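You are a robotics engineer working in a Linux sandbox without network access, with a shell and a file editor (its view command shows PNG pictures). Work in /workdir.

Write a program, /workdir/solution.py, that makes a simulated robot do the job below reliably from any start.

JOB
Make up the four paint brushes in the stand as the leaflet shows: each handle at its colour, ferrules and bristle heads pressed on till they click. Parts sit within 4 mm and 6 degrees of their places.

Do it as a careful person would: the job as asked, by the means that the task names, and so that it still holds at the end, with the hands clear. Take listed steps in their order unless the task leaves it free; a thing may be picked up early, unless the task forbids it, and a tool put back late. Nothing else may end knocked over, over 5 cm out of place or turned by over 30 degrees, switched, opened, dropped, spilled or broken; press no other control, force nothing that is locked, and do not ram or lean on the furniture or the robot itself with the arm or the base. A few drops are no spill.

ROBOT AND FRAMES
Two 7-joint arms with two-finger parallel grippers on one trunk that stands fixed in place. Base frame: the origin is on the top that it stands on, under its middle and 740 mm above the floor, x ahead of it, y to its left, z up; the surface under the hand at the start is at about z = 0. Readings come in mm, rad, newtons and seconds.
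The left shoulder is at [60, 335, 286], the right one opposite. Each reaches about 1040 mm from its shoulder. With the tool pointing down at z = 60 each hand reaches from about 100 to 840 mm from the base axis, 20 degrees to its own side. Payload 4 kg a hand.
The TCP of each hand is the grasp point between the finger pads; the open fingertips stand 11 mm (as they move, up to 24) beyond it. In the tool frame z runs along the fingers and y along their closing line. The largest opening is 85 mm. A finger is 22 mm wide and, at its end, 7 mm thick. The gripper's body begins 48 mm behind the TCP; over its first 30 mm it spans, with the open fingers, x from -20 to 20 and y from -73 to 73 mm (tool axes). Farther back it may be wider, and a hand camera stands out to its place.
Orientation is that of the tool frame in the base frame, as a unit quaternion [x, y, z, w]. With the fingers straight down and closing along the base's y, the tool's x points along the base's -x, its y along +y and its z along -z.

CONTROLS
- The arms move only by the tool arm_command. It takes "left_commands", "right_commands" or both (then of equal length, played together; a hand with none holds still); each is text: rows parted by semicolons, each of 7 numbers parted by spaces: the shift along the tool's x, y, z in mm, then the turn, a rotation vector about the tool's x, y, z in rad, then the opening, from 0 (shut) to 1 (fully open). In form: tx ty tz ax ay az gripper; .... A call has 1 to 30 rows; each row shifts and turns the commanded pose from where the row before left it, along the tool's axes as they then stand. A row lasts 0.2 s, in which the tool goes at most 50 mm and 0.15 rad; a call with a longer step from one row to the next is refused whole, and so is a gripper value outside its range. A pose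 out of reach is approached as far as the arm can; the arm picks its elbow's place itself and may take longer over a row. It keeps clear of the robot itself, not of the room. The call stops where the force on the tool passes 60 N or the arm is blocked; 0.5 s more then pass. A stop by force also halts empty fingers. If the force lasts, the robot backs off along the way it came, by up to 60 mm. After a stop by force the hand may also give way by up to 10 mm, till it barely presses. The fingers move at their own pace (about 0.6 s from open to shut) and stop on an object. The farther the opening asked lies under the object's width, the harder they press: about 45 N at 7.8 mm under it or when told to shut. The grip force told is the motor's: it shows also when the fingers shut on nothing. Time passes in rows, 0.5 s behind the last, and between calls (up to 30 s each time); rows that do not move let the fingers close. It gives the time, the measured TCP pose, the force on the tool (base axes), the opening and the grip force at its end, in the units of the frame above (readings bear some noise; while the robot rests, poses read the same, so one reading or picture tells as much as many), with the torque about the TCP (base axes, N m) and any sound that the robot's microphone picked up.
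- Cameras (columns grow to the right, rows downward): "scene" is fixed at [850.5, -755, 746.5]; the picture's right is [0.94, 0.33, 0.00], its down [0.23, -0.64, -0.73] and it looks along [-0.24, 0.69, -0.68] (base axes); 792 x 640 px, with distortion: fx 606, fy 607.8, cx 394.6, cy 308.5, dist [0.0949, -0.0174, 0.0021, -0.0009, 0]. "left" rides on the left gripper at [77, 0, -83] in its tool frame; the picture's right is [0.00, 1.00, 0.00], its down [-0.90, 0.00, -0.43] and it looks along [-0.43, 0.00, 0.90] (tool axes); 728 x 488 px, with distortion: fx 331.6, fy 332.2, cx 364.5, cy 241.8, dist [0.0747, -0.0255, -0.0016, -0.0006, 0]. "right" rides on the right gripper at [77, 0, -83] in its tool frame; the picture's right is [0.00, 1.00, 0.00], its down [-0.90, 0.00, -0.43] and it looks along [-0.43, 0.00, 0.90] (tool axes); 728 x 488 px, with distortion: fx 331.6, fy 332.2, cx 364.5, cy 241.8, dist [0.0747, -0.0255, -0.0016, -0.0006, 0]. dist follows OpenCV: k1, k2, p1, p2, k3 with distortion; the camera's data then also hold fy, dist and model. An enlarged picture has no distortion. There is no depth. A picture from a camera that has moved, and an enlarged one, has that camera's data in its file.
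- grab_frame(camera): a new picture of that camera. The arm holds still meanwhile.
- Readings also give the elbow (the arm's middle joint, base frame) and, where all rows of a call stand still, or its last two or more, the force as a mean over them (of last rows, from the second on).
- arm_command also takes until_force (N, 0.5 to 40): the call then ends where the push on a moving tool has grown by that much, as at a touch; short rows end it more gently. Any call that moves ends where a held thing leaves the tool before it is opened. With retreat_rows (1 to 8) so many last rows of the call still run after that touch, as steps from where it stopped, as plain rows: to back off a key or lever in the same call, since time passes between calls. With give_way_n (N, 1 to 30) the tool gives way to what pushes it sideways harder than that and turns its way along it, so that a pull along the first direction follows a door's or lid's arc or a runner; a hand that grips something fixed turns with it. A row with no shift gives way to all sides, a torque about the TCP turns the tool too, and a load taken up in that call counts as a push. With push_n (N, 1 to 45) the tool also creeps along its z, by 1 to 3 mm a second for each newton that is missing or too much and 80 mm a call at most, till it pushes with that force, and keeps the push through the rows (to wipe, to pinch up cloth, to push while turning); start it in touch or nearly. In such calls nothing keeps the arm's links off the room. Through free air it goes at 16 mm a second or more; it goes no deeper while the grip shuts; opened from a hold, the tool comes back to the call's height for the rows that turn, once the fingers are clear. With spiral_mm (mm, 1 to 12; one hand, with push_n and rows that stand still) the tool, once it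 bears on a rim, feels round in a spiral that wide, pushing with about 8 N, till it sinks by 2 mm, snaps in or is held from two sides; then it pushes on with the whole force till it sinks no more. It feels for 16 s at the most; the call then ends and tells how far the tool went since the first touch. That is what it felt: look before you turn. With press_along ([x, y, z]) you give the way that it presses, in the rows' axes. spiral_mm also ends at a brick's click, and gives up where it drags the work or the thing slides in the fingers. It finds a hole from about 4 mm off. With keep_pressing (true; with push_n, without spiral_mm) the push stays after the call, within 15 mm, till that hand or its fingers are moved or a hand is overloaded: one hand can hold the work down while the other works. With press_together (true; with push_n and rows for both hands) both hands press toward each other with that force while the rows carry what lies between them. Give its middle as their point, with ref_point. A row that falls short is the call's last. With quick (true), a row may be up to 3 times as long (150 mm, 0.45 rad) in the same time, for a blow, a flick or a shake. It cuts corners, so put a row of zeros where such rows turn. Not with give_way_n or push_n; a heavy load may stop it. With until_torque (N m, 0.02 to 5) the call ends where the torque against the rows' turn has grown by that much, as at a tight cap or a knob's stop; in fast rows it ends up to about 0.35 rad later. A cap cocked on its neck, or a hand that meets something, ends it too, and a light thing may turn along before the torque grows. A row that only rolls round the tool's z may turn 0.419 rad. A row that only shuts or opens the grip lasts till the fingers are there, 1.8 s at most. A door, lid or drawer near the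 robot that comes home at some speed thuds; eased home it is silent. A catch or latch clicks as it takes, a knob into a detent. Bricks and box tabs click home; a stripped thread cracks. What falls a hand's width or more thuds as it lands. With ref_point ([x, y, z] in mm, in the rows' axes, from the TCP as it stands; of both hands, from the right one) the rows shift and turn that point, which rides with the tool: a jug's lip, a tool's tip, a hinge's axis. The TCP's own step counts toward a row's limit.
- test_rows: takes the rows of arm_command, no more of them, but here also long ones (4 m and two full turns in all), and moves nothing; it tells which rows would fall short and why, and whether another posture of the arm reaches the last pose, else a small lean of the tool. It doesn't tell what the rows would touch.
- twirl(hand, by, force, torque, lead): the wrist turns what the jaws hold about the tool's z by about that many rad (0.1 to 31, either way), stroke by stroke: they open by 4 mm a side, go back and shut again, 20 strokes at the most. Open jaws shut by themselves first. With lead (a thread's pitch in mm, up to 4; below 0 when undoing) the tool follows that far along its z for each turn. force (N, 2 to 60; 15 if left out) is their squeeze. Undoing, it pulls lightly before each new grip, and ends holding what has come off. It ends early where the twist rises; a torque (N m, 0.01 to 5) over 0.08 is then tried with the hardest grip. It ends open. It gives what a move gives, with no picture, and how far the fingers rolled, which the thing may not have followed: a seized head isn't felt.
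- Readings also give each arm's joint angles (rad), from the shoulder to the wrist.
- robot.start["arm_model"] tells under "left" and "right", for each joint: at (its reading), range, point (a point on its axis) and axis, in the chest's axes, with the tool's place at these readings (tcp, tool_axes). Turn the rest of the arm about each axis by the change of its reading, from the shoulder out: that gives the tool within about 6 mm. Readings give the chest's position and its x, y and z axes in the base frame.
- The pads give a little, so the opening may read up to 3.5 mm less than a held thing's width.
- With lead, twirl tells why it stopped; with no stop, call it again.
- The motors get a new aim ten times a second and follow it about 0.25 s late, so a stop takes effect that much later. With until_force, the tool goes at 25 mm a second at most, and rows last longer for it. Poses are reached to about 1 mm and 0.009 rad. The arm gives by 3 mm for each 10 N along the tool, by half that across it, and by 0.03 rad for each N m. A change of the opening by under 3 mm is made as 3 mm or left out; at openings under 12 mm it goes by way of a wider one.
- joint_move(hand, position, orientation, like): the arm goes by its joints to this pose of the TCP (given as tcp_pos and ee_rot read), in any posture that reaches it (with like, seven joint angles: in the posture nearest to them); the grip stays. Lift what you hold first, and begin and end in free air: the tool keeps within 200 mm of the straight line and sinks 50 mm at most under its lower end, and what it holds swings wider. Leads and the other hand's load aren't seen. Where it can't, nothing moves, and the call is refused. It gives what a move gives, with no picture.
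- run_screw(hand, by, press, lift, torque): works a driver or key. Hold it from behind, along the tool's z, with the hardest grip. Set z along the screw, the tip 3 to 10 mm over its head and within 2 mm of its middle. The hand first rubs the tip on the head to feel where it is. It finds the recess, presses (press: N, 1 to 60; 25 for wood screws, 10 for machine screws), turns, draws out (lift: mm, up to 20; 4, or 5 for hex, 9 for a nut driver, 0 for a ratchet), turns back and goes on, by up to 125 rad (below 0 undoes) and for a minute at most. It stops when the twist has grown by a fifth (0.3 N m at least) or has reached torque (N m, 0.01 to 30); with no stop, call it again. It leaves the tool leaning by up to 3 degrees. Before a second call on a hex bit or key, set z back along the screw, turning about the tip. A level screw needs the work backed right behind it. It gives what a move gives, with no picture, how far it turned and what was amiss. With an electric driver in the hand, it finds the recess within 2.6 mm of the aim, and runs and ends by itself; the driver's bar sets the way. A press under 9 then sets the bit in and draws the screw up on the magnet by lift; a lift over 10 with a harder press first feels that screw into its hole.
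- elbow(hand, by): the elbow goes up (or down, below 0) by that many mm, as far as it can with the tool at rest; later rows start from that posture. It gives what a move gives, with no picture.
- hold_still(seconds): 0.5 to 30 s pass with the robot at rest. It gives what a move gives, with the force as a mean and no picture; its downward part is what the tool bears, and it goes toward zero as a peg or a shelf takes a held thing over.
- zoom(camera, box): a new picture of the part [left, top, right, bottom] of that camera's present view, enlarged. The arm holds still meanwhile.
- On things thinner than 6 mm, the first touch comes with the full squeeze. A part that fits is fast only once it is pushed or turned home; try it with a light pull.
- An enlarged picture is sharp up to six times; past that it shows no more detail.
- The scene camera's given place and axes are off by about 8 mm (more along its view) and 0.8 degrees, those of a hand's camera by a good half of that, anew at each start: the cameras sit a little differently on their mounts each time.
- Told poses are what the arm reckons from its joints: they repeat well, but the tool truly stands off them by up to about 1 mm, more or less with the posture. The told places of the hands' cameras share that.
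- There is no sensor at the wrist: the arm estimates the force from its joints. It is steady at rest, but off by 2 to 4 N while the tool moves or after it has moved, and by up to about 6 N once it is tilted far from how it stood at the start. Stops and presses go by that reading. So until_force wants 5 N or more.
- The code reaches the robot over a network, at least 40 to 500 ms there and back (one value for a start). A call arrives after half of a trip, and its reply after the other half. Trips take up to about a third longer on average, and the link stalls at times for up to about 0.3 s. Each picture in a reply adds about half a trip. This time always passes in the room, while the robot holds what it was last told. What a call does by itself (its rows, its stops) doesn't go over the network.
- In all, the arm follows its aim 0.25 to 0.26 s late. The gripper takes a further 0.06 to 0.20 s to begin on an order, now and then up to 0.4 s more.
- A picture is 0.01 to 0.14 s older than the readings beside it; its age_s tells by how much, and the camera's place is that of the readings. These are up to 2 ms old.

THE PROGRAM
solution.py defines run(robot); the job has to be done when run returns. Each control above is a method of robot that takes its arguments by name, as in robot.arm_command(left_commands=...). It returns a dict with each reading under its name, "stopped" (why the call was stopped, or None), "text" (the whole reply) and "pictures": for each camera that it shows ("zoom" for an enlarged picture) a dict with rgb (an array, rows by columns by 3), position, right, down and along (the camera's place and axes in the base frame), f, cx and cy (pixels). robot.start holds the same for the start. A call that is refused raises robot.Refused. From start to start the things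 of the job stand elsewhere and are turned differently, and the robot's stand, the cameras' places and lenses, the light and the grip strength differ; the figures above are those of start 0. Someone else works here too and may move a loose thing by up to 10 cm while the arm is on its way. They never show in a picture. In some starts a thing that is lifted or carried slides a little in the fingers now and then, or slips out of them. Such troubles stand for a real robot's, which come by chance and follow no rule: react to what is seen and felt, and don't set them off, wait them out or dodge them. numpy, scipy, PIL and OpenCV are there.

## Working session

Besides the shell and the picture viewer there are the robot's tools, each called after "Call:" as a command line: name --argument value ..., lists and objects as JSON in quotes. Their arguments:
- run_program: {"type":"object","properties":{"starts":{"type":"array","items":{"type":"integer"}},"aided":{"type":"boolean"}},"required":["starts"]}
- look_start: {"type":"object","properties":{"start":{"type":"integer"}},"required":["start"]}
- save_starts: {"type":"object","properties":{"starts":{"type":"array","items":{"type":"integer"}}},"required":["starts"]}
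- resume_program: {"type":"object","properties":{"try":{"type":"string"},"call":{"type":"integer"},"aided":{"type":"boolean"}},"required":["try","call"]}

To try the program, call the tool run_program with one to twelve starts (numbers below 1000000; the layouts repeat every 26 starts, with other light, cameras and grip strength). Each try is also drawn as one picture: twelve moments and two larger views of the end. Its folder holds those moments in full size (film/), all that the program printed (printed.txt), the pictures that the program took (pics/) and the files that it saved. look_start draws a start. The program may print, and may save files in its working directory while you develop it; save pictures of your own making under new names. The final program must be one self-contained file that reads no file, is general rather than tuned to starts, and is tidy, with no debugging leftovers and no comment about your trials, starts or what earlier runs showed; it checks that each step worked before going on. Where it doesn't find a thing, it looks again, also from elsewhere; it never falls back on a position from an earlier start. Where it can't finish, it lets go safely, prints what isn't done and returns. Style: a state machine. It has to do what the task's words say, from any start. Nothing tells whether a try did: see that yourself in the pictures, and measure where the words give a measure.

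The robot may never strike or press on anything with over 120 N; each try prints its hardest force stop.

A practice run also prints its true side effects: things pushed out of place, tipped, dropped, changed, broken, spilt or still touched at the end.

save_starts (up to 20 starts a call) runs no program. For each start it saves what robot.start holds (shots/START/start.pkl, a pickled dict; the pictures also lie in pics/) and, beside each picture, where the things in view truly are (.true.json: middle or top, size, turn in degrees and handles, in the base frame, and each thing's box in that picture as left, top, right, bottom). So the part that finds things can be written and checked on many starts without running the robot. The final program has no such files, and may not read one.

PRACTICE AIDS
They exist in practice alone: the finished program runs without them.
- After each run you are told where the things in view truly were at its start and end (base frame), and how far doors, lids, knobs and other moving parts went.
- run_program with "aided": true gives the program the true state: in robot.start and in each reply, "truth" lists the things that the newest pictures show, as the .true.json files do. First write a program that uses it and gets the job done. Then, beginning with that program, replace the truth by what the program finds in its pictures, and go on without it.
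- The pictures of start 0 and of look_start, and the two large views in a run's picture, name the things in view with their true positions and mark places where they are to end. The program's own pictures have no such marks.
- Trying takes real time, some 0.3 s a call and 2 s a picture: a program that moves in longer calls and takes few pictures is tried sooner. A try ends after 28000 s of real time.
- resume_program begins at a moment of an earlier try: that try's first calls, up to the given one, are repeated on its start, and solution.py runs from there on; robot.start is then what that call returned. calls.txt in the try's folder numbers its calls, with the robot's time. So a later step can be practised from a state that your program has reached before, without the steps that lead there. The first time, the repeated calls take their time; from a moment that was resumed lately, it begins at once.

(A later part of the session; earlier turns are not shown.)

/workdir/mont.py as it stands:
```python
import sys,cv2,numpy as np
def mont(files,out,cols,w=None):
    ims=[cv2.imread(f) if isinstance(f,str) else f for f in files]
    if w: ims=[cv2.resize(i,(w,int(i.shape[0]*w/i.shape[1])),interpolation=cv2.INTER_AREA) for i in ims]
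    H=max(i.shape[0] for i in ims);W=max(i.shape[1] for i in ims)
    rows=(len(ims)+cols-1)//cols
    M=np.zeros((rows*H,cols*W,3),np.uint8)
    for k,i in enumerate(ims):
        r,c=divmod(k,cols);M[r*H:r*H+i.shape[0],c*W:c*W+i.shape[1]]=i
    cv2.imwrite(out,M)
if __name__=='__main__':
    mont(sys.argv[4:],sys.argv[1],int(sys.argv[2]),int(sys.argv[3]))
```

Call:
run_program --starts '[1,2,3,4,5,6,7,8]' --aided true

```text
start 1: the program ran to its end; ended at 733 s after 453 calls; force stops 0; side effects: none; picture: runs/013_start1/film.png
truly, at the start (base frame, mm): blue brush handle middle [532.0, -325.0, 17.0], turned 90.0 degrees; orange brush handle middle [532.0, -220.0, 17.0], turned 90.0 degrees; yellow brush handle middle [532.0, 290.0, 17.0], turned 90.0 degrees; red brush handle middle [532.0, 380.0, 17.0], turned 90.0 degrees; double tin ferrule middle [693.0, -365.0, 18.0], turned 10.0 degrees; twin bristle head middle [729.0, 93.0, 15.0], turned 164.0 degrees; twin bristle head middle [624.0, 208.0, 15.0], turned -120.0 degrees; wide tin ferrule middle [662.0, -195.0, 18.0], turned -119.0 degrees; wide bristle head middle [683.0, 226.0, 44.0], turned 90.0 degrees; medium tin ferrule middle [683.0, -120.0, 26.0], turned 90.0 degrees; medium bristle head middle [683.0, 312.0, 44.0], turned 90.0 degrees; narrow tin ferrule middle [762.0, 16.0, 13.0], turned -8.0 degrees; narrow bristle head middle [683.0, 379.0, 44.0], turned 90.0 degrees; brush leaflet middle [244.0, -22.0, 133.0], turned 74.0 degrees; brush stand middle [533.0, 35.0, 40.0], turned 90.0 degrees; brush job board middle [583.0, 35.0, 9.0], turned 90.0 degrees
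truly, at the end (base frame, mm): blue brush handle middle [533.0, -90.0, 102.0], turned -90.0 degrees; orange brush handle middle [533.0, 10.0, 102.0], turned -90.0 degrees; yellow brush handle middle [533.0, 95.0, 102.0], turned -90.0 degrees; red brush handle middle [533.0, 163.0, 102.0], turned -90.0 degrees; double tin ferrule middle [533.0, -91.0, 185.0], turned 90.0 degrees; twin bristle head middle [729.0, 93.0, 15.0], turned 164.0 degrees; twin bristle head middle [624.0, 208.0, 15.0], turned -120.0 degrees; wide tin ferrule middle [662.0, -195.0, 18.0], turned -119.0 degrees; wide bristle head middle [683.0, 226.0, 44.0], turned 90.0 degrees; medium tin ferrule middle [533.0, 95.0, 185.0], turned 90.0 degrees; medium bristle head middle [683.0, 312.0, 44.0], turned 90.0 degrees; narrow tin ferrule middle [533.0, 163.0, 185.0], turned 90.0 degrees; narrow bristle head middle [683.0, 379.0, 44.0], turned 90.0 degrees; brush leaflet middle [244.0, -22.0, 133.0], turned 74.0 degrees
Not home: wide ferrule, first twin head, second twin head, wide head, medium head, narrow head

start 2: the program ran to its end; ended at 323 s after 221 calls; force stops 0; side effects: none; picture: runs/013_start2/film.png
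truly, at the start (base frame, mm): blue brush handle middle [676.0, -278.0, 17.0], turned 135.0 degrees; orange brush handle middle [602.0, -204.0, 17.0], turned 135.0 degrees; yellow brush handle middle [241.0, 157.0, 17.0], turned 135.0 degrees; red brush handle middle [178.0, 220.0, 17.0], turned 135.0 degrees; double tin ferrule middle [843.0, -150.0, 18.0], turned -63.0 degrees; twin bristle head middle [497.0, 115.0, 44.0], turned 135.0 degrees; twin bristle head middle [363.0, 143.0, 15.0], turned -143.0 degrees; wide tin ferrule middle [664.0, -80.0, 18.0], turned -150.0 degrees; wide bristle head middle [394.0, 218.0, 44.0], turned 135.0 degrees; medium tin ferrule middle [596.0, -62.0, 18.0], turned 89.0 degrees; medium bristle head middle [333.0, 279.0, 44.0], turned 135.0 degrees; narrow tin ferrule middle [653.0, 47.0, 18.0], turned 157.0 degrees; narrow bristle head middle [285.0, 327.0, 44.0], turned 135.0 degrees; brush leaflet middle [278.0, -220.0, 133.0], turned 133.0 degrees; brush stand middle [423.0, -23.0, 40.0], turned 135.0 degrees; brush job board middle [458.0, 13.0, 9.0], turned 135.0 degrees
truly, at the end (base frame, mm): blue brush handle middle [511.0, -111.0, 102.0], turned -45.0 degrees; orange brush handle middle [440.0, -40.0, 102.0], turned -45.0 degrees; yellow brush handle middle [380.0, 20.0, 102.0], turned -45.0 degrees; red brush handle middle [178.0, 220.0, 17.0], turned 135.0 degrees; double tin ferrule middle [843.0, -150.0, 18.0], turned -63.0 degrees; twin bristle head middle [497.0, 115.0, 44.0], turned 135.0 degrees; twin bristle head middle [363.0, 143.0, 15.0], turned -143.0 degrees; wide tin ferrule middle [664.0, -80.0, 18.0], turned -150.0 degrees; wide bristle head middle [394.0, 218.0, 44.0], turned 135.0 degrees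; medium tin ferrule middle [596.0, -62.0, 18.0], turned 89.0 degrees; medium bristle head middle [333.0, 279.0, 44.0], turned 135.0 degrees; narrow tin ferrule middle [653.0, 47.0, 18.0], turned 157.0 degrees; narrow bristle head middle [285.0, 327.0, 44.0], turned 135.0 degrees; brush leaflet middle [278.0, -220.0, 133.0], turned 133.0 degrees; brush stand middle [423.0, -23.0, 40.0], turned 135.0 degrees
APPROACH: no room for the left arm
APPROACH: no room for the left arm
APPROACH: no room for the left arm
APPROACH: no room for the left arm
APPROACH: no room for the left arm
APPROACH: no room for the left arm
APPROACH: no room for the left arm
APPROACH: no room for the left arm
APPROACH: no room for the left arm
APPROACH: no room for the left arm
APPROACH: no room for the left arm
APPROACH: no room for the left arm
APPROACH: no room for the left arm
APPROACH: no room for the left arm
APPROACH: no room for the left arm
APPROACH: no room for the left arm
APPROACH: no room for the left arm
APPROACH: no room for the left arm
APPROACH: no room for the left arm
APPROACH: no room for the left arm
APPROACH: no room for the left arm
APPROACH: no room for the left arm
APPROACH: no room for the left arm
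APPROACH: no room for the left arm
APPROACH: no room for the left arm
APPROACH: no room for the left arm
Not home: red handle, double ferrule, wide ferrule, medium ferrule, narrow ferrule, first twin head, second twin head, wide head, medium head, narrow head

start 3: the program ran to its end; ended at 1006 s after 616 calls; force stops 0; side effects: none; picture: runs/013_start3/film.png
truly, at the start (base frame, mm): blue brush handle middle [482.0, -375.0, 17.0], turned 90.0 degrees; orange brush handle middle [482.0, -270.0, 17.0], turned 90.0 degrees; yellow brush handle middle [482.0, 240.0, 17.0], turned 90.0 degrees; red brush handle middle [482.0, 330.0, 17.0], turned 90.0 degrees; double tin ferrule middle [622.0, -424.0, 18.0], turned 73.0 degrees; twin bristle head middle [692.0, 43.0, 15.0], turned 16.0 degrees; twin bristle head middle [702.0, 128.0, 14.0], turned -38.0 degrees; wide tin ferrule middle [614.0, -251.0, 18.0], turned 167.0 degrees; wide bristle head middle [633.0, 176.0, 44.0], turned 90.0 degrees; medium tin ferrule middle [597.0, -146.0, 18.0], turned -85.0 degrees; medium bristle head middle [633.0, 262.0, 44.0], turned 90.0 degrees; narrow tin ferrule middle [678.0, -104.0, 18.0], turned -2.0 degrees; narrow bristle head middle [633.0, 329.0, 44.0], turned 90.0 degrees; brush stand middle [483.0, -15.0, 40.0], turned 90.0 degrees; brush job board middle [533.0, -15.0, 9.0], turned 90.0 degrees; brush leaflet middle [192.0, 20.0, 133.0], turned 89.0 degrees
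truly, at the end (base frame, mm): blue brush handle middle [480.0, -140.0, 102.0], turned -90.0 degrees; orange brush handle middle [480.0, -40.0, 102.0], turned -91.0 degrees; yellow brush handle middle [482.0, 44.0, 102.0], turned -91.0 degrees; red brush handle middle [482.0, 112.0, 102.0], turned -91.0 degrees; double tin ferrule middle [482.0, -140.0, 185.0], turned 90.0 degrees; twin bristle head middle [482.0, -121.0, 218.0], turned 89.0 degrees; twin bristle head middle [482.0, -160.0, 218.0], turned -90.0 degrees; wide tin ferrule middle [480.0, -40.0, 185.0], turned 89.0 degrees; wide bristle head middle [480.0, -40.0, 218.0], turned 89.0 degrees; medium tin ferrule middle [482.0, 44.0, 185.0], turned 89.0 degrees; medium bristle head middle [482.0, 44.0, 218.0], turned -91.0 degrees; narrow tin ferrule middle [482.0, 112.0, 185.0], turned 89.0 degrees; narrow bristle head middle [482.0, 112.0, 218.0], turned 89.0 degrees; brush leaflet middle [192.0, 20.0, 133.0], turned 89.0 degrees; brush stand middle [481.0, -16.0, 40.0], turned 89.0 degrees
INSERT: the first twin head stuck 17 mm above its seat
ALIGN: the right hand did not get to its place
All four brushes are made up.

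start 4: the program ran to its end; ended at 1147 s after 601 calls; force stops 0; side effects: none; picture: runs/013_start4/film.png
truly, at the start (base frame, mm): blue brush handle middle [217.0, -181.0, 17.0], turned 45.0 degrees; orange brush handle middle [291.0, -107.0, 17.0], turned 45.0 degrees; yellow brush handle middle [652.0, 253.0, 17.0], turned 45.0 degrees; red brush handle middle [715.0, 317.0, 17.0], turned 45.0 degrees; double tin ferrule middle [343.0, -340.0, 18.0], turned -32.0 degrees; twin bristle head middle [632.0, -45.0, 15.0], turned 106.0 degrees; twin bristle head middle [697.0, 19.0, 15.0], turned -18.0 degrees; wide tin ferrule middle [402.0, -211.0, 26.0], turned 45.0 degrees; wide bristle head middle [713.0, 101.0, 44.0], turned 45.0 degrees; medium tin ferrule middle [453.0, -79.0, 18.0], turned -109.0 degrees; medium bristle head middle [774.0, 162.0, 44.0], turned 45.0 degrees; narrow tin ferrule middle [561.0, -96.0, 18.0], turned -67.0 degrees; narrow bristle head middle [822.0, 209.0, 44.0], turned 45.0 degrees; brush leaflet middle [381.0, 342.0, 133.0], turned 43.0 degrees; brush stand middle [472.0, 72.0, 40.0], turned 45.0 degrees; brush job board middle [508.0, 37.0, 9.0], turned 45.0 degrees
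truly, at the end (base frame, mm): blue brush handle middle [384.0, -16.0, 102.0], turned -135.0 degrees; orange brush handle middle [455.0, 54.0, 102.0], turned 45.0 degrees; yellow brush handle middle [515.0, 114.0, 102.0], turned -135.0 degrees; red brush handle middle [563.0, 163.0, 102.0], turned -135.0 degrees; double tin ferrule middle [384.0, -16.0, 185.0], turned -135.0 degrees; twin bristle head middle [370.0, -30.0, 218.0], turned 45.0 degrees; twin bristle head middle [398.0, -3.0, 218.0], turned 45.0 degrees; wide tin ferrule middle [455.0, 54.0, 185.0], turned 45.0 degrees; wide bristle head middle [455.0, 54.0, 218.0], turned 45.0 degrees; medium tin ferrule middle [515.0, 114.0, 185.0], turned 45.0 degrees; medium bristle head middle [515.0, 114.0, 218.0], turned 45.0 degrees; narrow tin ferrule middle [563.0, 163.0, 185.0], turned -135.0 degrees; narrow bristle head middle [563.0, 163.0, 218.0], turned 45.0 degrees; brush leaflet middle [381.0, 342.0, 133.0], turned 43.0 degrees; brush stand middle [473.0, 72.0, 40.0], turned 45.0 degrees; brush job board middle [508.0, 37.0, 9.0], turned 45.0 degrees
HAND_OVER: the narrow ferrule slipped out of the right hand
All four brushes are made up.

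start 5: the program ran to its end; ended at 1031 s after 620 calls; force stops 0; side effects: none; picture: runs/013_start5/film.png
truly, at the start (base frame, mm): blue brush handle middle [482.0, -375.0, 17.0], turned 90.0 degrees; orange brush handle middle [482.0, -270.0, 17.0], turned 90.0 degrees; yellow brush handle middle [481.0, 240.0, 17.0], turned 90.0 degrees; red brush handle middle [481.0, 330.0, 17.0], turned 90.0 degrees; double tin ferrule middle [640.0, -419.0, 18.0], turned 119.0 degrees; twin bristle head middle [689.0, 49.0, 15.0], turned 138.0 degrees; twin bristle head middle [584.0, 161.0, 15.0], turned -7.0 degrees; wide tin ferrule middle [639.0, -238.0, 18.0], turned 15.0 degrees; wide bristle head middle [633.0, 176.0, 44.0], turned 90.0 degrees; medium tin ferrule middle [694.0, -138.0, 18.0], turned 132.0 degrees; medium bristle head middle [633.0, 262.0, 44.0], turned 90.0 degrees; narrow tin ferrule middle [654.0, -44.0, 18.0], turned 107.0 degrees; narrow bristle head middle [633.0, 330.0, 44.0], turned 90.0 degrees; brush leaflet middle [218.0, 24.0, 133.0], turned 94.0 degrees; brush stand middle [483.0, -15.0, 40.0], turned 90.0 degrees; brush job board middle [533.0, -15.0, 9.0], turned 90.0 degrees
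truly, at the end (base frame, mm): blue brush handle middle [483.0, -140.0, 102.0], turned -90.0 degrees; orange brush handle middle [483.0, -40.0, 102.0], turned -90.0 degrees; yellow brush handle middle [483.0, 45.0, 102.0], turned -90.0 degrees; red brush handle middle [483.0, 113.0, 102.0], turned -90.0 degrees; double tin ferrule middle [483.0, -140.0, 185.0], turned 90.0 degrees; twin bristle head middle [483.0, -121.0, 218.0], turned 90.0 degrees; twin bristle head middle [483.0, -160.0, 218.0], turned 90.0 degrees; wide tin ferrule middle [483.0, -40.0, 185.0], turned 90.0 degrees; wide bristle head middle [483.0, -40.0, 218.0], turned 90.0 degrees; medium tin ferrule middle [483.0, 45.0, 185.0], turned 90.0 degrees; medium bristle head middle [483.0, 45.0, 218.0], turned 90.0 degrees; narrow tin ferrule middle [483.0, 113.0, 185.0], turned 90.0 degrees; narrow bristle head middle [483.0, 113.0, 218.0], turned 90.0 degrees; brush leaflet middle [218.0, 24.0, 133.0], turned 94.0 degrees; brush stand middle [483.0, -15.0, 40.0], turned 90.0 degrees
HAND_OVER: the double ferrule slipped out of the right hand
All four brushes are made up.

start 6: the program ran to its end; ended at 366 s after 214 calls; force stops 0; side effects: none; picture: runs/013_start6/film.png
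truly, at the start (base frame, mm): blue brush handle middle [712.0, -243.0, 17.0], turned 135.0 degrees; orange brush handle middle [637.0, -169.0, 17.0], turned 135.0 degrees; yellow brush handle middle [277.0, 192.0, 17.0], turned 135.0 degrees; red brush handle middle [213.0, 256.0, 17.0], turned 135.0 degrees; double tin ferrule middle [840.0, -76.0, 18.0], turned 52.0 degrees; twin bristle head middle [533.0, 150.0, 44.0], turned 135.0 degrees; twin bristle head middle [480.0, 270.0, 15.0], turned 24.0 degrees; wide tin ferrule middle [769.0, -45.0, 18.0], turned 22.0 degrees; wide bristle head middle [429.0, 254.0, 44.0], turned 135.0 degrees; medium tin ferrule middle [744.0, 38.0, 16.0], turned 137.0 degrees; medium bristle head middle [368.0, 315.0, 44.0], turned 135.0 degrees; narrow tin ferrule middle [668.0, 74.0, 18.0], turned 45.0 degrees; narrow bristle head middle [321.0, 362.0, 44.0], turned 135.0 degrees; brush stand middle [458.0, 13.0, 40.0], turned 135.0 degrees; brush leaflet middle [308.0, -234.0, 133.0], turned 139.0 degrees; brush job board middle [494.0, 48.0, 9.0], turned 135.0 degrees
truly, at the end (base frame, mm): blue brush handle middle [546.0, -76.0, 102.0], turned -45.0 degrees; orange brush handle middle [476.0, -5.0, 102.0], turned -45.0 degrees; yellow brush handle middle [415.0, 55.0, 102.0], turned -45.0 degrees; red brush handle middle [213.0, 256.0, 17.0], turned 135.0 degrees; double tin ferrule middle [840.0, -76.0, 18.0], turned 52.0 degrees; twin bristle head middle [533.0, 150.0, 44.0], turned 135.0 degrees; twin bristle head middle [480.0, 270.0, 15.0], turned 24.0 degrees; wide tin ferrule middle [769.0, -45.0, 18.0], turned 22.0 degrees; wide bristle head middle [429.0, 254.0, 44.0], turned 135.0 degrees; medium tin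 ferrule middle [744.0, 39.0, 16.0], turned 136.0 degrees; medium bristle head middle [368.0, 315.0, 44.0], turned 135.0 degrees; narrow tin ferrule middle [668.0, 74.0, 18.0], turned 45.0 degrees; narrow bristle head middle [321.0, 362.0, 44.0], turned 135.0 degrees; brush leaflet middle [308.0, -234.0, 133.0], turned 139.0 degrees; brush stand middle [458.0, 13.0, 40.0], turned 135.0 degrees
APPROACH: no room for the left arm
APPROACH: no room for the left arm
APPROACH: no room for the left arm
APPROACH: no room for the left arm
APPROACH: no room for the left arm
APPROACH: no room for the left arm
APPROACH: no room for the left arm
APPROACH: no room for the left arm
APPROACH: no room for the left arm
APPROACH: no room for the left arm
APPROACH: no room for the left arm
APPROACH: no room for the left arm
APPROACH: no room for the left arm
APPROACH: no room for the left arm
APPROACH: no room for the left arm
APPROACH: no room for the left arm
APPROACH: no room for the left arm
APPROACH: no room for the left arm
APPROACH: no room for the left arm
APPROACH: no room for the left arm
APPROACH: no room for the left arm
APPROACH: no room for the left arm
APPROACH: no room for the left arm
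APPROACH: no room for the left arm
APPROACH: no room for the left arm
APPROACH: no room for the left arm
Not home: red handle, double ferrule, wide ferrule, medium ferrule, narrow ferrule, first twin head, second twin head, wide head, medium head, narrow head

start 7: the program ran to its end; ended at 986 s after 591 calls; force stops 0; side effects: none; picture: runs/013_start7/film.png
truly, at the start (base frame, mm): blue brush handle middle [217.0, -181.0, 17.0], turned 45.0 degrees; orange brush handle middle [291.0, -107.0, 17.0], turned 45.0 degrees; yellow brush handle middle [652.0, 253.0, 17.0], turned 45.0 degrees; red brush handle middle [715.0, 317.0, 17.0], turned 45.0 degrees; double tin ferrule middle [373.0, -289.0, 18.0], turned -75.0 degrees; twin bristle head middle [610.0, -3.0, 44.0], turned 45.0 degrees; twin bristle head middle [694.0, -3.0, 15.0], turned 121.0 degrees; wide tin ferrule middle [413.0, -195.0, 18.0], turned 110.0 degrees; wide bristle head middle [713.0, 101.0, 44.0], turned 45.0 degrees; medium tin ferrule middle [449.0, -127.0, 18.0], turned 22.0 degrees; medium bristle head middle [774.0, 162.0, 44.0], turned 45.0 degrees; narrow tin ferrule middle [578.0, -93.0, 18.0], turned -135.0 degrees; narrow bristle head middle [822.0, 209.0, 44.0], turned 45.0 degrees; brush leaflet middle [243.0, 232.0, 133.0], turned 54.0 degrees; brush stand middle [472.0, 72.0, 40.0], turned 45.0 degrees; brush job board middle [508.0, 37.0, 9.0], turned 45.0 degrees
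truly, at the end (base frame, mm): blue brush handle middle [384.0, -16.0, 102.0], turned -135.0 degrees; orange brush handle middle [455.0, 54.0, 102.0], turned 45.0 degrees; yellow brush handle middle [514.0, 114.0, 102.0], turned -135.0 degrees; red brush handle middle [563.0, 163.0, 102.0], turned -135.0 degrees; double tin ferrule middle [384.0, -16.0, 185.0], turned 45.0 degrees; twin bristle head middle [398.0, -2.0, 218.0], turned -136.0 degrees; twin bristle head middle [370.0, -30.0, 218.0], turned 45.0 degrees; wide tin ferrule middle [455.0, 54.0, 185.0], turned -135.0 degrees; wide bristle head middle [454.0, 54.0, 218.0], turned 45.0 degrees; medium tin ferrule middle [514.0, 114.0, 185.0], turned 45.0 degrees; medium bristle head middle [515.0, 114.0, 218.0], turned 45.0 degrees; narrow tin ferrule middle [563.0, 163.0, 185.0], turned 45.0 degrees; narrow bristle head middle [563.0, 163.0, 218.0], turned 45.0 degrees; brush leaflet middle [243.0, 232.0, 133.0], turned 54.0 degrees; brush stand middle [473.0, 72.0, 40.0], turned 45.0 degrees; brush job board middle [508.0, 37.0, 9.0], turned 45.0 degrees
ALIGN: the wide ferrule slipped out of the right hand
All four brushes are made up.

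start 8: the program ran to its end; ended at 1127 s after 596 calls; force stops 0; side effects: none; picture: runs/013_start8/film.png
truly, at the start (base frame, mm): blue brush handle middle [217.0, -181.0, 17.0], turned 45.0 degrees; orange brush handle middle [291.0, -107.0, 17.0], turned 45.0 degrees; yellow brush handle middle [652.0, 253.0, 17.0], turned 45.0 degrees; red brush handle middle [715.0, 317.0, 17.0], turned 45.0 degrees; double tin ferrule middle [319.0, -340.0, 18.0], turned 17.0 degrees; twin bristle head middle [677.0, -44.0, 13.0], turned -147.0 degrees; twin bristle head middle [717.0, 0.0, 13.0], turned 109.0 degrees; wide tin ferrule middle [381.0, -206.0, 18.0], turned 47.0 degrees; wide bristle head middle [713.0, 101.0, 44.0], turned 45.0 degrees; medium tin ferrule middle [477.0, -193.0, 18.0], turned 62.0 degrees; medium bristle head middle [774.0, 162.0, 44.0], turned 45.0 degrees; narrow tin ferrule middle [570.0, -122.0, 18.0], turned -37.0 degrees; narrow bristle head middle [822.0, 209.0, 44.0], turned 45.0 degrees; brush leaflet middle [280.0, 224.0, 133.0], turned 45.0 degrees; brush stand middle [472.0, 72.0, 40.0], turned 45.0 degrees; brush job board middle [508.0, 37.0, 9.0], turned 45.0 degrees
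truly, at the end (base frame, mm): blue brush handle middle [384.0, -16.0, 102.0], turned -135.0 degrees; orange brush handle middle [454.0, 54.0, 102.0], turned 45.0 degrees; yellow brush handle middle [514.0, 114.0, 102.0], turned -135.0 degrees; red brush handle middle [563.0, 163.0, 102.0], turned -135.0 degrees; double tin ferrule middle [384.0, -16.0, 185.0], turned -135.0 degrees; twin bristle head middle [370.0, -30.0, 218.0], turned 45.0 degrees; twin bristle head middle [398.0, -2.0, 218.0], turned 45.0 degrees; wide tin ferrule middle [454.0, 54.0, 185.0], turned 45.0 degrees; wide bristle head middle [454.0, 54.0, 218.0], turned 45.0 degrees; medium tin ferrule middle [514.0, 114.0, 185.0], turned 45.0 degrees; medium bristle head middle [515.0, 114.0, 218.0], turned 45.0 degrees; narrow tin ferrule middle [563.0, 163.0, 185.0], turned 45.0 degrees; narrow bristle head middle [563.0, 162.0, 218.0], turned 45.0 degrees; brush leaflet middle [280.0, 224.0, 133.0], turned 45.0 degrees; brush stand middle [473.0, 72.0, 40.0], turned 45.0 degrees; brush job board middle [508.0, 37.0, 9.0], turned 45.0 degrees
All four brushes are made up.
```

```bash
cd /workdir; cat > lg.sh <<'E'
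#!/bin/bash
# lg.sh run pattern before after
sed 's/merit/m/;s/share/s/;s/firm/f/;s/ col/ c/;s/real [0-9]* cpu [0-9]* //;s/ rss.*//' runs/$1/log.txt | grep -v -E "^(ease|== (CARRY|PRESS|LET_GO|CHOOSE))" | grep -E -B${3:-6} -A${4:-8} -m${5:-3} "$2" | cut -c1-190
E
chmod +x lg.sh; for s in 1 2 3 4 5 6 7 8; do grep "^==" runs/013_start$s/log.txt | tail -1; done; echo; grep -E "wide ferrule|SURVEY" runs/013_start1/log.txt | cut -c1-170; echo; ./lg.sh 013_start3 '!!! [A-Z_]*:' 14 22 2
```

```text
== GIVE_UP wide ferrule right real 653 cpu 79 clock 726 call 448 rss 296
== GIVE_UP red handle right real 317 cpu 24 clock 300 call 216 rss 296
== FINAL_CHECK first twin head right real 904 cpu 49 clock 999 call 601 rss 289
== FINAL_CHECK second twin head left real 980 cpu 56 clock 1128 call 584 rss 297
== FINAL_CHECK first twin head right real 908 cpu 69 clock 1019 call 604 rss 288
== GIVE_UP red handle right real 331 cpu 24 clock 328 call 209 rss 300
== FINAL_CHECK narrow head left real 861 cpu 52 clock 978 call 575 rss 294
== FINAL_CHECK narrow head left real 972 cpu 49 clock 1113 call 580 rss 289

== SURVEY None None real 51 cpu 5 clock 77 call 35 rss 296
   fit 13 found wide ferrule merit 0.68 share 0.63 firm 0.49 col 0.93 seen 397 at [ 129.  -229.8   17.4] err [ 0.3  0.1 -1.1] tilt 90.0/90 g0.1
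== APPROACH wide ferrule right real 372 cpu 41 clock 379 call 231 rss 296
   fit 39 track wide ferrule merit 0.54 share 0.69 firm 0.64 col 0.30 seen 266 at [ 129.  -230.5   17.3] err [ 0.3 -0.5 -1.2] tilt 90.0/90 g1.4
== CHOOSE wide ferrule right real 380 cpu 42 clock 388 call 237 rss 296
   fit 46 found wide ferrule merit 0.74 share 0.70 firm 0.62 col 0.90 seen 125 at [ 129.2 -229.5   17.5] err [ 0.5  0.5 -1.1] tilt 90.0/90 g0.1
== APPROACH wide ferrule right real 473 cpu 53 clock 486 call 300 rss 296
   fit 47 track wide ferrule merit 0.55 share 0.69 firm 0.64 col 0.31 seen 266 at [ 129.1 -230.6   17.3] err [ 0.4 -0.7 -1.3] tilt 90.1/90 g0.1
== CHOOSE wide ferrule right real 483 cpu 54 clock 502 call 308 rss 296
== SURVEY narrow ferrule left real 534 cpu 57 clock 561 call 350 rss 296
   fit 53 found wide ferrule merit 0.73 share 0.70 firm 0.57 col 0.92 seen 397 at [ 129.  -229.7   17.4] err [ 0.3  0.2 -1.1] tilt 89.9/90 g0.1
== APPROACH wide ferrule right real 548 cpu 60 clock 579 call 361 rss 296
   fit 54 track wide ferrule merit 0.54 share 0.69 firm 0.64 col 0.30 seen 266 at [ 129.1 -230.4   17.3] err [ 0.4 -0.5 -1.2] tilt 90.1/90 g1.3
== CHOOSE wide ferrule right real 554 cpu 61 clock 586 call 367 rss 296
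== SURVEY wide ferrule right real 554 cpu 61 clock 586 call 367 rss 296
   fit 55 found wide ferrule merit 0.78 share 0.73 firm 0.68 col 0.94 seen 560 at [ 129.2 -230.2   17.3] err [ 0.6 -0.3 -1.2] tilt 90.0/90 g0.1
== CHOOSE wide ferrule right real 572 cpu 64 clock 612 call 382 rss 296
== APPROACH wide ferrule right real 574 cpu 65 clock 612 call 382 rss 296
   fit 56 track wide ferrule merit 0.55 share 0.69 firm 0.64 col 0.32 seen 268 at [ 128.9 -230.7   17.3] err [ 0.3 -0.8 -1.3] tilt 90.1/90 g2.4
== CHOOSE wide ferrule right real 581 cpu 66 clock 621 call 388 rss 296
== SURVEY wide ferrule right real 581 cpu 66 clock 621 call 388 rss 296
   fit 57 found wide ferrule merit 0.77 share 0.72 firm 0.67 col 0.92 seen 399 at [ 129.2 -229.9   17.4] err [ 0.5  0.  -1.1] tilt 90.0/90 g0.1
== CHOOSE wide ferrule right real 598 cpu 68 clock 650 call 403 rss 296
== APPROACH wide ferrule right real 599 cpu 69 clock 650 call 403 rss 296
   fit 58 track wide ferrule merit 0.54 share 0.69 firm 0.64 col 0.31 seen 266 at [ 128.7 -230.6   17.2] err [ 0.  -0.6 -1.3] tilt 90.1/90 g1.3
== CHOOSE wide ferrule right real 605 cpu 70 clock 657 call 409 rss 296
== SURVEY wide ferrule right real 605 cpu 70 clock 657 call 409 rss 296
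   fit 59 found wide ferrule merit 0.78 share 0.73 firm 0.66 col 0.94 seen 582 at [ 129.1 -230.2   17.3] err [ 0.4 -0.2 -1.2] tilt 90.0/90 g0.1
== CHOOSE wide ferrule right real 625 cpu 73 clock 689 call 425 rss 296
== APPROACH wide ferrule right real 626 cpu 74 clock 689 call 425 rss 296
   fit 60 track wide ferrule merit 0.54 share 0.68 firm 0.63 col 0.31 seen 266 at [ 129.  -230.4   17.3] err [ 0.3 -0.5 -1.2] tilt 90.0/90 g2.3
== CHOOSE wide ferrule right real 632 cpu 75 clock 697 call 431 rss 296
== SURVEY wide ferrule right real 632 cpu 75 clock 697 call 431 rss 296
   fit 61 found wide ferrule merit 0.73 share 0.70 firm 0.56 col 0.92 seen 397 at [ 129.  -229.8   17.4] err [ 0.3  0.1 -1.1] tilt 90.0/90 g0.1
== CHOOSE wide ferrule right real 646 cpu 77 clock 719 call 442 rss 296
== APPROACH wide ferrule right real 647 cpu 78 clock 719 call 442 rss 296
   fit 62 track wide ferrule merit 0.54 share 0.68 firm 0.63 col 0.30 seen 266 at [ 128.9 -230.6   17.3] err [ 0.2 -0.7 -1.2] tilt 90.0/90 g1.4
== CHOOSE wide ferrule right real 653 cpu 79 clock 726 call 448 rss 296
== SURVEY wide ferrule right real 653 cpu 79 clock 726 call 448 rss 296
== GIVE_UP wide ferrule right real 653 cpu 79 clock 726 call 448 rss 296
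!!! Not home: wide ferrule, first twin head, second twin head, wide head, medium head, narrow head

press 33 [-0.8  0.5 32.9] True [ 3.3 -3.2 -1.5] [ 485.6 -115.8  231.6]
let go [0.9 0.1 8.5] [ 483.1 -118.9  231.9]
== VERIFY second twin head right clock 899 call 535
   fit 75 seated second twin head m 0.66 s 0.78 f 0.63 c 0.57 seen 283 at [   0.2 -105.2  218.1] err [ 0.8  0.1 -0.2] tilt 0.1/0 
== APPROACH first twin head left clock 899 call 537
   fit 76 track first twin head m 0.75 s 0.81 f 0.59 c 0.84 seen 263 at [219.7 142.7  14.7] err [-0.1  1.5 -0.4] tilt 82.8/82 
== PICK first twin head left clock 914 call 542
== HAND_OVER first twin head left clock 924 call 548
   fit 77 grip first twin head m 0.84 s 0.85 f 0.77 c 0.90 seen 370 at [100.   -1.8 104.3] err [ 0.4 -0.2 -0.9] tilt 49.4/50 
== ALIGN first twin head right clock 943 call 560
   fit 78 grip first twin head m 0.74 s 0.79 f 0.67 c 0.76 seen 280 at [ -24.6 -144.3  249.8] err [ 0.  -0.  -1.5] tilt 0.3/0 
   fit 79 seated double ferrule m 0.61 s 0.68 f 0.56 c 0.58 seen 232 at [  -0.6 -124.8  185.7] err [-0.1  0.6 -0.6] tilt 0.2/0 g5.1
== INSERT first twin head right clock 956 call 567
insert 17.03 [ 1.6 -1.2 -0.1]
!!! INSERT: the first twin head stuck 17 mm above its seat
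== RECOVER first twin head right clock 963 call 572
== ALIGN first twin head right clock 965 call 573
!!! ALIGN: the right hand did not get to its place
== RECOVER first twin head right clock 970 call 577
== ALIGN first twin head right clock 970 call 577
   fit 80 grip first twin head m 0.72 s 0.79 f 0.68 c 0.69 seen 458 at [ -24.5 -144.1  246.5] err [ 0.1  0.2 -0.7] tilt 1.0/1 
   fit 81 seated double ferrule m 0.53 s 0.62 f 0.56 c 0.40 seen 254 at [  -4.2 -126.   185.8] err [ 0.3  0.3 -0.5] tilt 1.6/0 g5.1
== INSERT first twin head right clock 976 call 585
insert 12.27 [ 2.7 -4.  -0.6]
press 20 [ 0.1 -5.3 19.6] False [-0.2 -2.5  5.5] [ 479.5 -170.3  241. ]
press 33 [ 0.3 -6.7 32.6] False [-0.7 -3.9  3.1] [ 480.7 -171.2  238.6]
   > r heard: snap
press 45 [-2.4 -7.9 44.5] True [-1.3 -4.4 -1.1] [ 481.3 -171.9  234.3]
let go [-1.2 -3.4 10.2] [ 483.  -168.5  234.9]
== VERIFY first twin head right clock 999 call 599
   fit 82 seated first twin head m 0.53 s 0.62 f 0.59 c 0.38 seen 283 at [  -1.5 -146.4  218.3] err [ 0.1 -1.1 -1. ] tilt 0.7/1 
== FINAL_CHECK first twin head right clock 999 call 601
   fit 83 seated first twin head m 0.73 s 0.82 f 0.60 c 0.77 seen 325 at [   0.1 -144.8  218.1] err [ 1.7  0.5 -1.2] tilt 0.3/1 
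   fit 84 seated second twin head m 0.74 s 0.82 f 0.65 c 0.74 seen 321 at [   0.3 -105.9  218.2] err [ 1.9  0.4 -1.1] tilt 0.4/1 
   fit 85 seated wide head m 0.72 s 0.77 f 0.67 c 0.71 seen 621 at [ -2.3 -25.1 218.5] err [ 1.2  0.3 -0.7] tilt 0.7/0 
   fit 86 seated medium head m 0.68 s 0.76 f 0.56 c 0.71 seen 462 at [ -0.9  59.9 217.9] err [ 0.4  1.2 -1.2] tilt 0.2/0 
   fit 87 seated narrow head m 0.72 s 0.81 f 0.60 c 0.76 seen 226 at [ -0.4 127.6 218. ] err [ 0.8  0.9 -1.1] tilt 0.1/0 
!!! All four brushes are made up.
```

```bash
cd /workdir && for s in 4 5 7; do echo "--- $s"; ./lg.sh 013_start$s '!!! [A-Z_]*:' 5 8 2; done; grep -h "   >" runs/013_*/log.txt | cut -c8-100 | sed 's/[0-9]\+/N/g' | sort | uniq -c
```

```text
--- 4
== APPROACH narrow ferrule right clock 524 call 255
   fit 42 track narrow ferrule m 0.69 s 0.68 f 0.59 c 0.81 seen 201 at [180.9 -55.6  17.3] err [-0.9  0.2 -1.5] tilt 90.1/90 g2.6
== PICK narrow ferrule right clock 534 call 259
== HAND_OVER narrow ferrule right clock 546 call 265
   > r heard: thud stopped in row 14 (right hand): the held thing left the tool; the commanded pose is now the measured one
!!! HAND_OVER: the narrow ferrule slipped out of the right hand
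== RECOVER narrow ferrule right clock 549 call 266
   fit 43 found narrow ferrule m 0.61 s 0.51 f 0.45 c 0.87 seen 57 at [-105.6   90.    23.4] err [-104.9 -213.8    4.6] tilt 90.0/90 g0.1
== APPROACH double ferrule left clock 550 call 269
   fit 44 track double ferrule m 0.72 s 0.75 f 0.58 c 0.83 seen 391 at [ 200.7 -382.3   17.8] err [-0.   0.1 -0.9] tilt 90.0/90 g1.7
== PICK double ferrule left clock 570 call 275
== HAND_OVER double ferrule left clock 582 call 281
   fit 45 grip double ferrule m 0.68 s 0.72 f 0.59 c 0.75 seen 251 at [ 139.1 -238.5  104.4] err [-0.4  1.2 -0.4] tilt 69.3/70 g3.5
== ALIGN double ferrule right clock 602 call 293
--- 5
== APPROACH double ferrule right clock 435 call 255
   fit 44 track double ferrule m 0.55 s 0.62 f 0.56 c 0.47 seen 380 at [ 157.7 -403.2   17.6] err [-0.2 -0.1 -0.1] tilt 90.1/90 g1.7
== PICK double ferrule right clock 451 call 260
== HAND_OVER double ferrule right clock 461 call 266
   > r stopped in row 5 (right hand): the held thing left the tool; the commanded pose is now the measured one
!!! HAND_OVER: the double ferrule slipped out of the right hand
== RECOVER double ferrule right clock 463 call 267
   fit 45 found double ferrule m 0.62 s 0.46 f 0.45 c 0.94 seen 81 at [ 231.5 -100.2   40.1] err [ 90.6 282.   22.4] tilt 90.0/90 g0.1
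== APPROACH wide ferrule right clock 464 call 270
   fit 46 track wide ferrule m 0.65 s 0.65 f 0.59 c 0.71 seen 345 at [ 156.3 -222.2   17.2] err [-0.2 -0.1 -0.8] tilt 89.9/90 g2.4
== PICK wide ferrule right clock 474 call 274
== HAND_OVER wide ferrule right clock 484 call 280
   fit 47 grip wide ferrule m 0.52 s 0.59 f 0.49 c 0.47 seen 367 at [ 100.  -161.7  103.4] err [-0.4 -1.3 -0.8] tilt 43.9/45 g4.2
== ALIGN wide ferrule left clock 505 call 292
--- 7
== PICK wide ferrule left clock 474 call 258
== HAND_OVER wide ferrule left clock 483 call 264
   fit 41 grip wide ferrule m 0.52 s 0.64 f 0.54 c 0.38 seen 355 at [ 139.6 -160.   105.6] err [ 0.1 -0.2 -1.3] tilt 43.7/45 g4.4
== ALIGN wide ferrule right clock 503 call 276
   > r heard: thud stopped in row 6 (right hand): the held thing left the tool; the commanded pose is now the measured one
!!! ALIGN: the wide ferrule slipped out of the right hand
== RECOVER wide ferrule right clock 512 call 278
   fit 42 found wide ferrule m 0.78 s 0.74 f 0.66 c 0.94 seen 276 at [ 88.3 101.1  17.4] err [ 0.6  0.  -1.8] tilt 90.0/90 g0.1
== APPROACH double ferrule left clock 513 call 281
   fit 43 track double ferrule m 0.66 s 0.72 f 0.65 c 0.61 seen 269 at [ 185.3 -326.6   17.6] err [ 0.4 -1.4 -1.1] tilt 89.9/90 g1.8
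== PICK double ferrule left clock 529 call 286
== HAND_OVER double ferrule left clock 537 call 291
   fit 44 grip double ferrule m 0.72 s 0.72 f 0.51 c 0.92 seen 365 at [  98.4 -239.8  150. ] err [ 0.5 -0.   0.1] tilt 45.6/46 g2.9
== ALIGN double ferrule right clock 563 call 304
     42 heard: snap
      5 heard: snap stops so far: N
      1 heard: snap stops so far: N stopped in row N (right hand): the arm was blocked; the commanded
      1 heard: thud stopped in row N (right hand): the held thing left the tool; the commanded pose 
      1 heard: thud stopped in row N (right hand): the held thing left the tool; the commanded pose i
      1 stopped in row N (right hand): the held thing left the tool; the commanded pose is now the me
    147 stops so far: N
```

```bash
cd /workdir && grep -l "blocked" runs/013_*/log.txt; grep -h -B8 -A8 "blocked" runs/013_*/log.txt | cut -c1-200; grep -h -A1 "== INSERT.*head" runs/013_*/log.txt | grep -E "^insert|INSERT" | awk '/INSERT/{printf "%s ",$3} /^insert/{printf "%s; ",$2}'; echo;  grep -h -A1 "== INSERT.*ferrule" runs/013_*/log.txt | grep ^insert | awk '{printf "%s ",$2}'; echo; grep -h -A1 "== INSERT.*handle" runs/013_*/log.txt | grep ^insert | awk '{printf "%s ",$2}'; echo; grep -h -B2 -A6 "press 45.*True" runs/013_start8/log.txt | head -24; ls runs/013_start3/film; sed -n 566,590p runs/013_start3/calls.txt | tr '\n' ';'; python mont.py m1.png 1 1500 runs/013_start3/fits/078*.jpg runs/013_start3/fits/081*.jpg
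```

```text
runs/013_start4/log.txt
== ALIGN narrow ferrule right real 634 cpu 39 clock 770 call 383 rss 297
   fit 57 grip narrow ferrule merit 0.56 share 0.60 firm 0.49 col 0.60 seen 138 at [-25.4 127.2 212.8] err [-0.1 -0.5 -0.9] tilt 0.8/2 g5.6
   fit 58 seated red handle merit 0.64 share 0.60 firm 0.54 col 0.77 seen 298 at [ -0.5 127.8 102.2] err [-0.  -0.7 -0.5] tilt 0.3/0 
== INSERT narrow ferrule right real 645 cpu 39 clock 781 call 390 rss 297
insert 0.56 [-3.  -2.2  8.3]
== PRESS narrow ferrule right real 652 cpu 39 clock 790 call 395 rss 297
press 20 [-4.1 -2.5 19.9] False [ 3.3 -0.3  0. ] [561.4 160.7 213.4]
press 33 [-3.9 -4.1 31. ] False [ 6.5  0.7 -1.3] [562.5 163.  212. ]
   > r heard: snap stops so far: 1 stopped in row 6 (right hand): the arm was blocked; the commanded pose is now the measured one
press 45 [-2.7 -1.1  2.6] True [ 9.9  0.9 -2.8] [563.7 164.6 210.3]
== LET_GO narrow ferrule right real 661 cpu 39 clock 797 call 398 rss 297
   > r stops so far: 1
let go [1.9 1.4 0.2] [561.9 162.4 211.4]
   > r stops so far: 1
   > r stops so far: 1
== VERIFY narrow ferrule right real 665 cpu 39 clock 802 call 401 rss 297
   fit 59 seated narrow ferrule merit 0.74 share 0.71 firm 0.61 col 0.90 seen 173 at [ -0.8 130.4 185.2] err [-0.9 -0.1 -0.5] tilt 1.1/1 g5.6
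wide 10.99; narrow 12.40; medium 4.20; second 11.02; first 17.03; first 12.27; wide medium narrow first second wide 5.09; medium 5.54; narrow 12.78; second 11.56; first 4.30; second 4.35; first 4.41; wide 5.60; medium 10.84; narrow 11.57; wide 5.79; medium 11.88; second 12.26; first 5.72; narrow 12.87; 
0.56 0.76 1.12 0.59 0.07 0.57 1.01 1.31 0.40 0.11 0.56 0.72 0.47 0.54 0.98 1.26 0.64 0.25 0.96 5.07 1.23 2.12 1.07 
-0.66 -1.06 0.95 -1.08 -0.61 -0.53 -0.17 -2.09 -0.65 -0.47 -2.11 -1.08 2.16 -0.94 0.15 -0.28 -0.14 0.16 -0.89 -1.34 -0.65 0.10 -0.76 0.72 -0.98 -0.93 -0.22 0.12 0.26 -0.04 
press 33 [-0.4 -4.9 33.1] False [ 4.3 -0.2  3.9] [457.9  56.3 218.4]
   > r heard: snap
press 45 [-1.6 -2.7 43.1] True [7.9 0.  2. ] [459.7  58.3 216.5]
== LET_GO wide ferrule right real 442 cpu 28 clock 522 call 257 rss 289
ease [ 0.4 -1.  26.9] [459.5  58.3 216.5]
ease [ 1.8  0.4 16.9] [459.3  57.8 216.6]
ease [ 2.5  1.1 12.5] [458.8  57.4 216.5]
let go [4.9 0.8 9.9] [455.4  55.1 216. ]
== VERIFY wide ferrule right real 453 cpu 28 clock 532 call 263 rss 289
00_0s.png
01_48s.png
02_77s.png
03_125s.png
04_181s.png
05_256s.png
06_322s.png
07_450s.png
08_620s.png
09_807s.png
10_900s.png
11_1006s.png
566 957.0 s zoom;567 957.2 s zoom;568 958.7 s arm_command;569 959.9 s arm_command;570 961.0 s arm_command;571 962.1 s arm_command;572 963.8 s arm_command;573 965.0 s arm_command;574 966.3 s arm_command;575 967.8 s arm_command;576 969.1 s arm_command;577 970.4 s arm_command;578 971.7 s arm_command;579 973.2 s joint_move;580 974.5 s arm_command;581 975.6 s arm_command;582 976.7 s arm_command;583 976.8 s zoom;584 977.1 s zoom;585 977.4 s zoom;586 978.8 s arm_command;587 980.1 s arm_command;588 981.2 s arm_command;589 982.2 s arm_command;590 984.1 s arm_command;
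```

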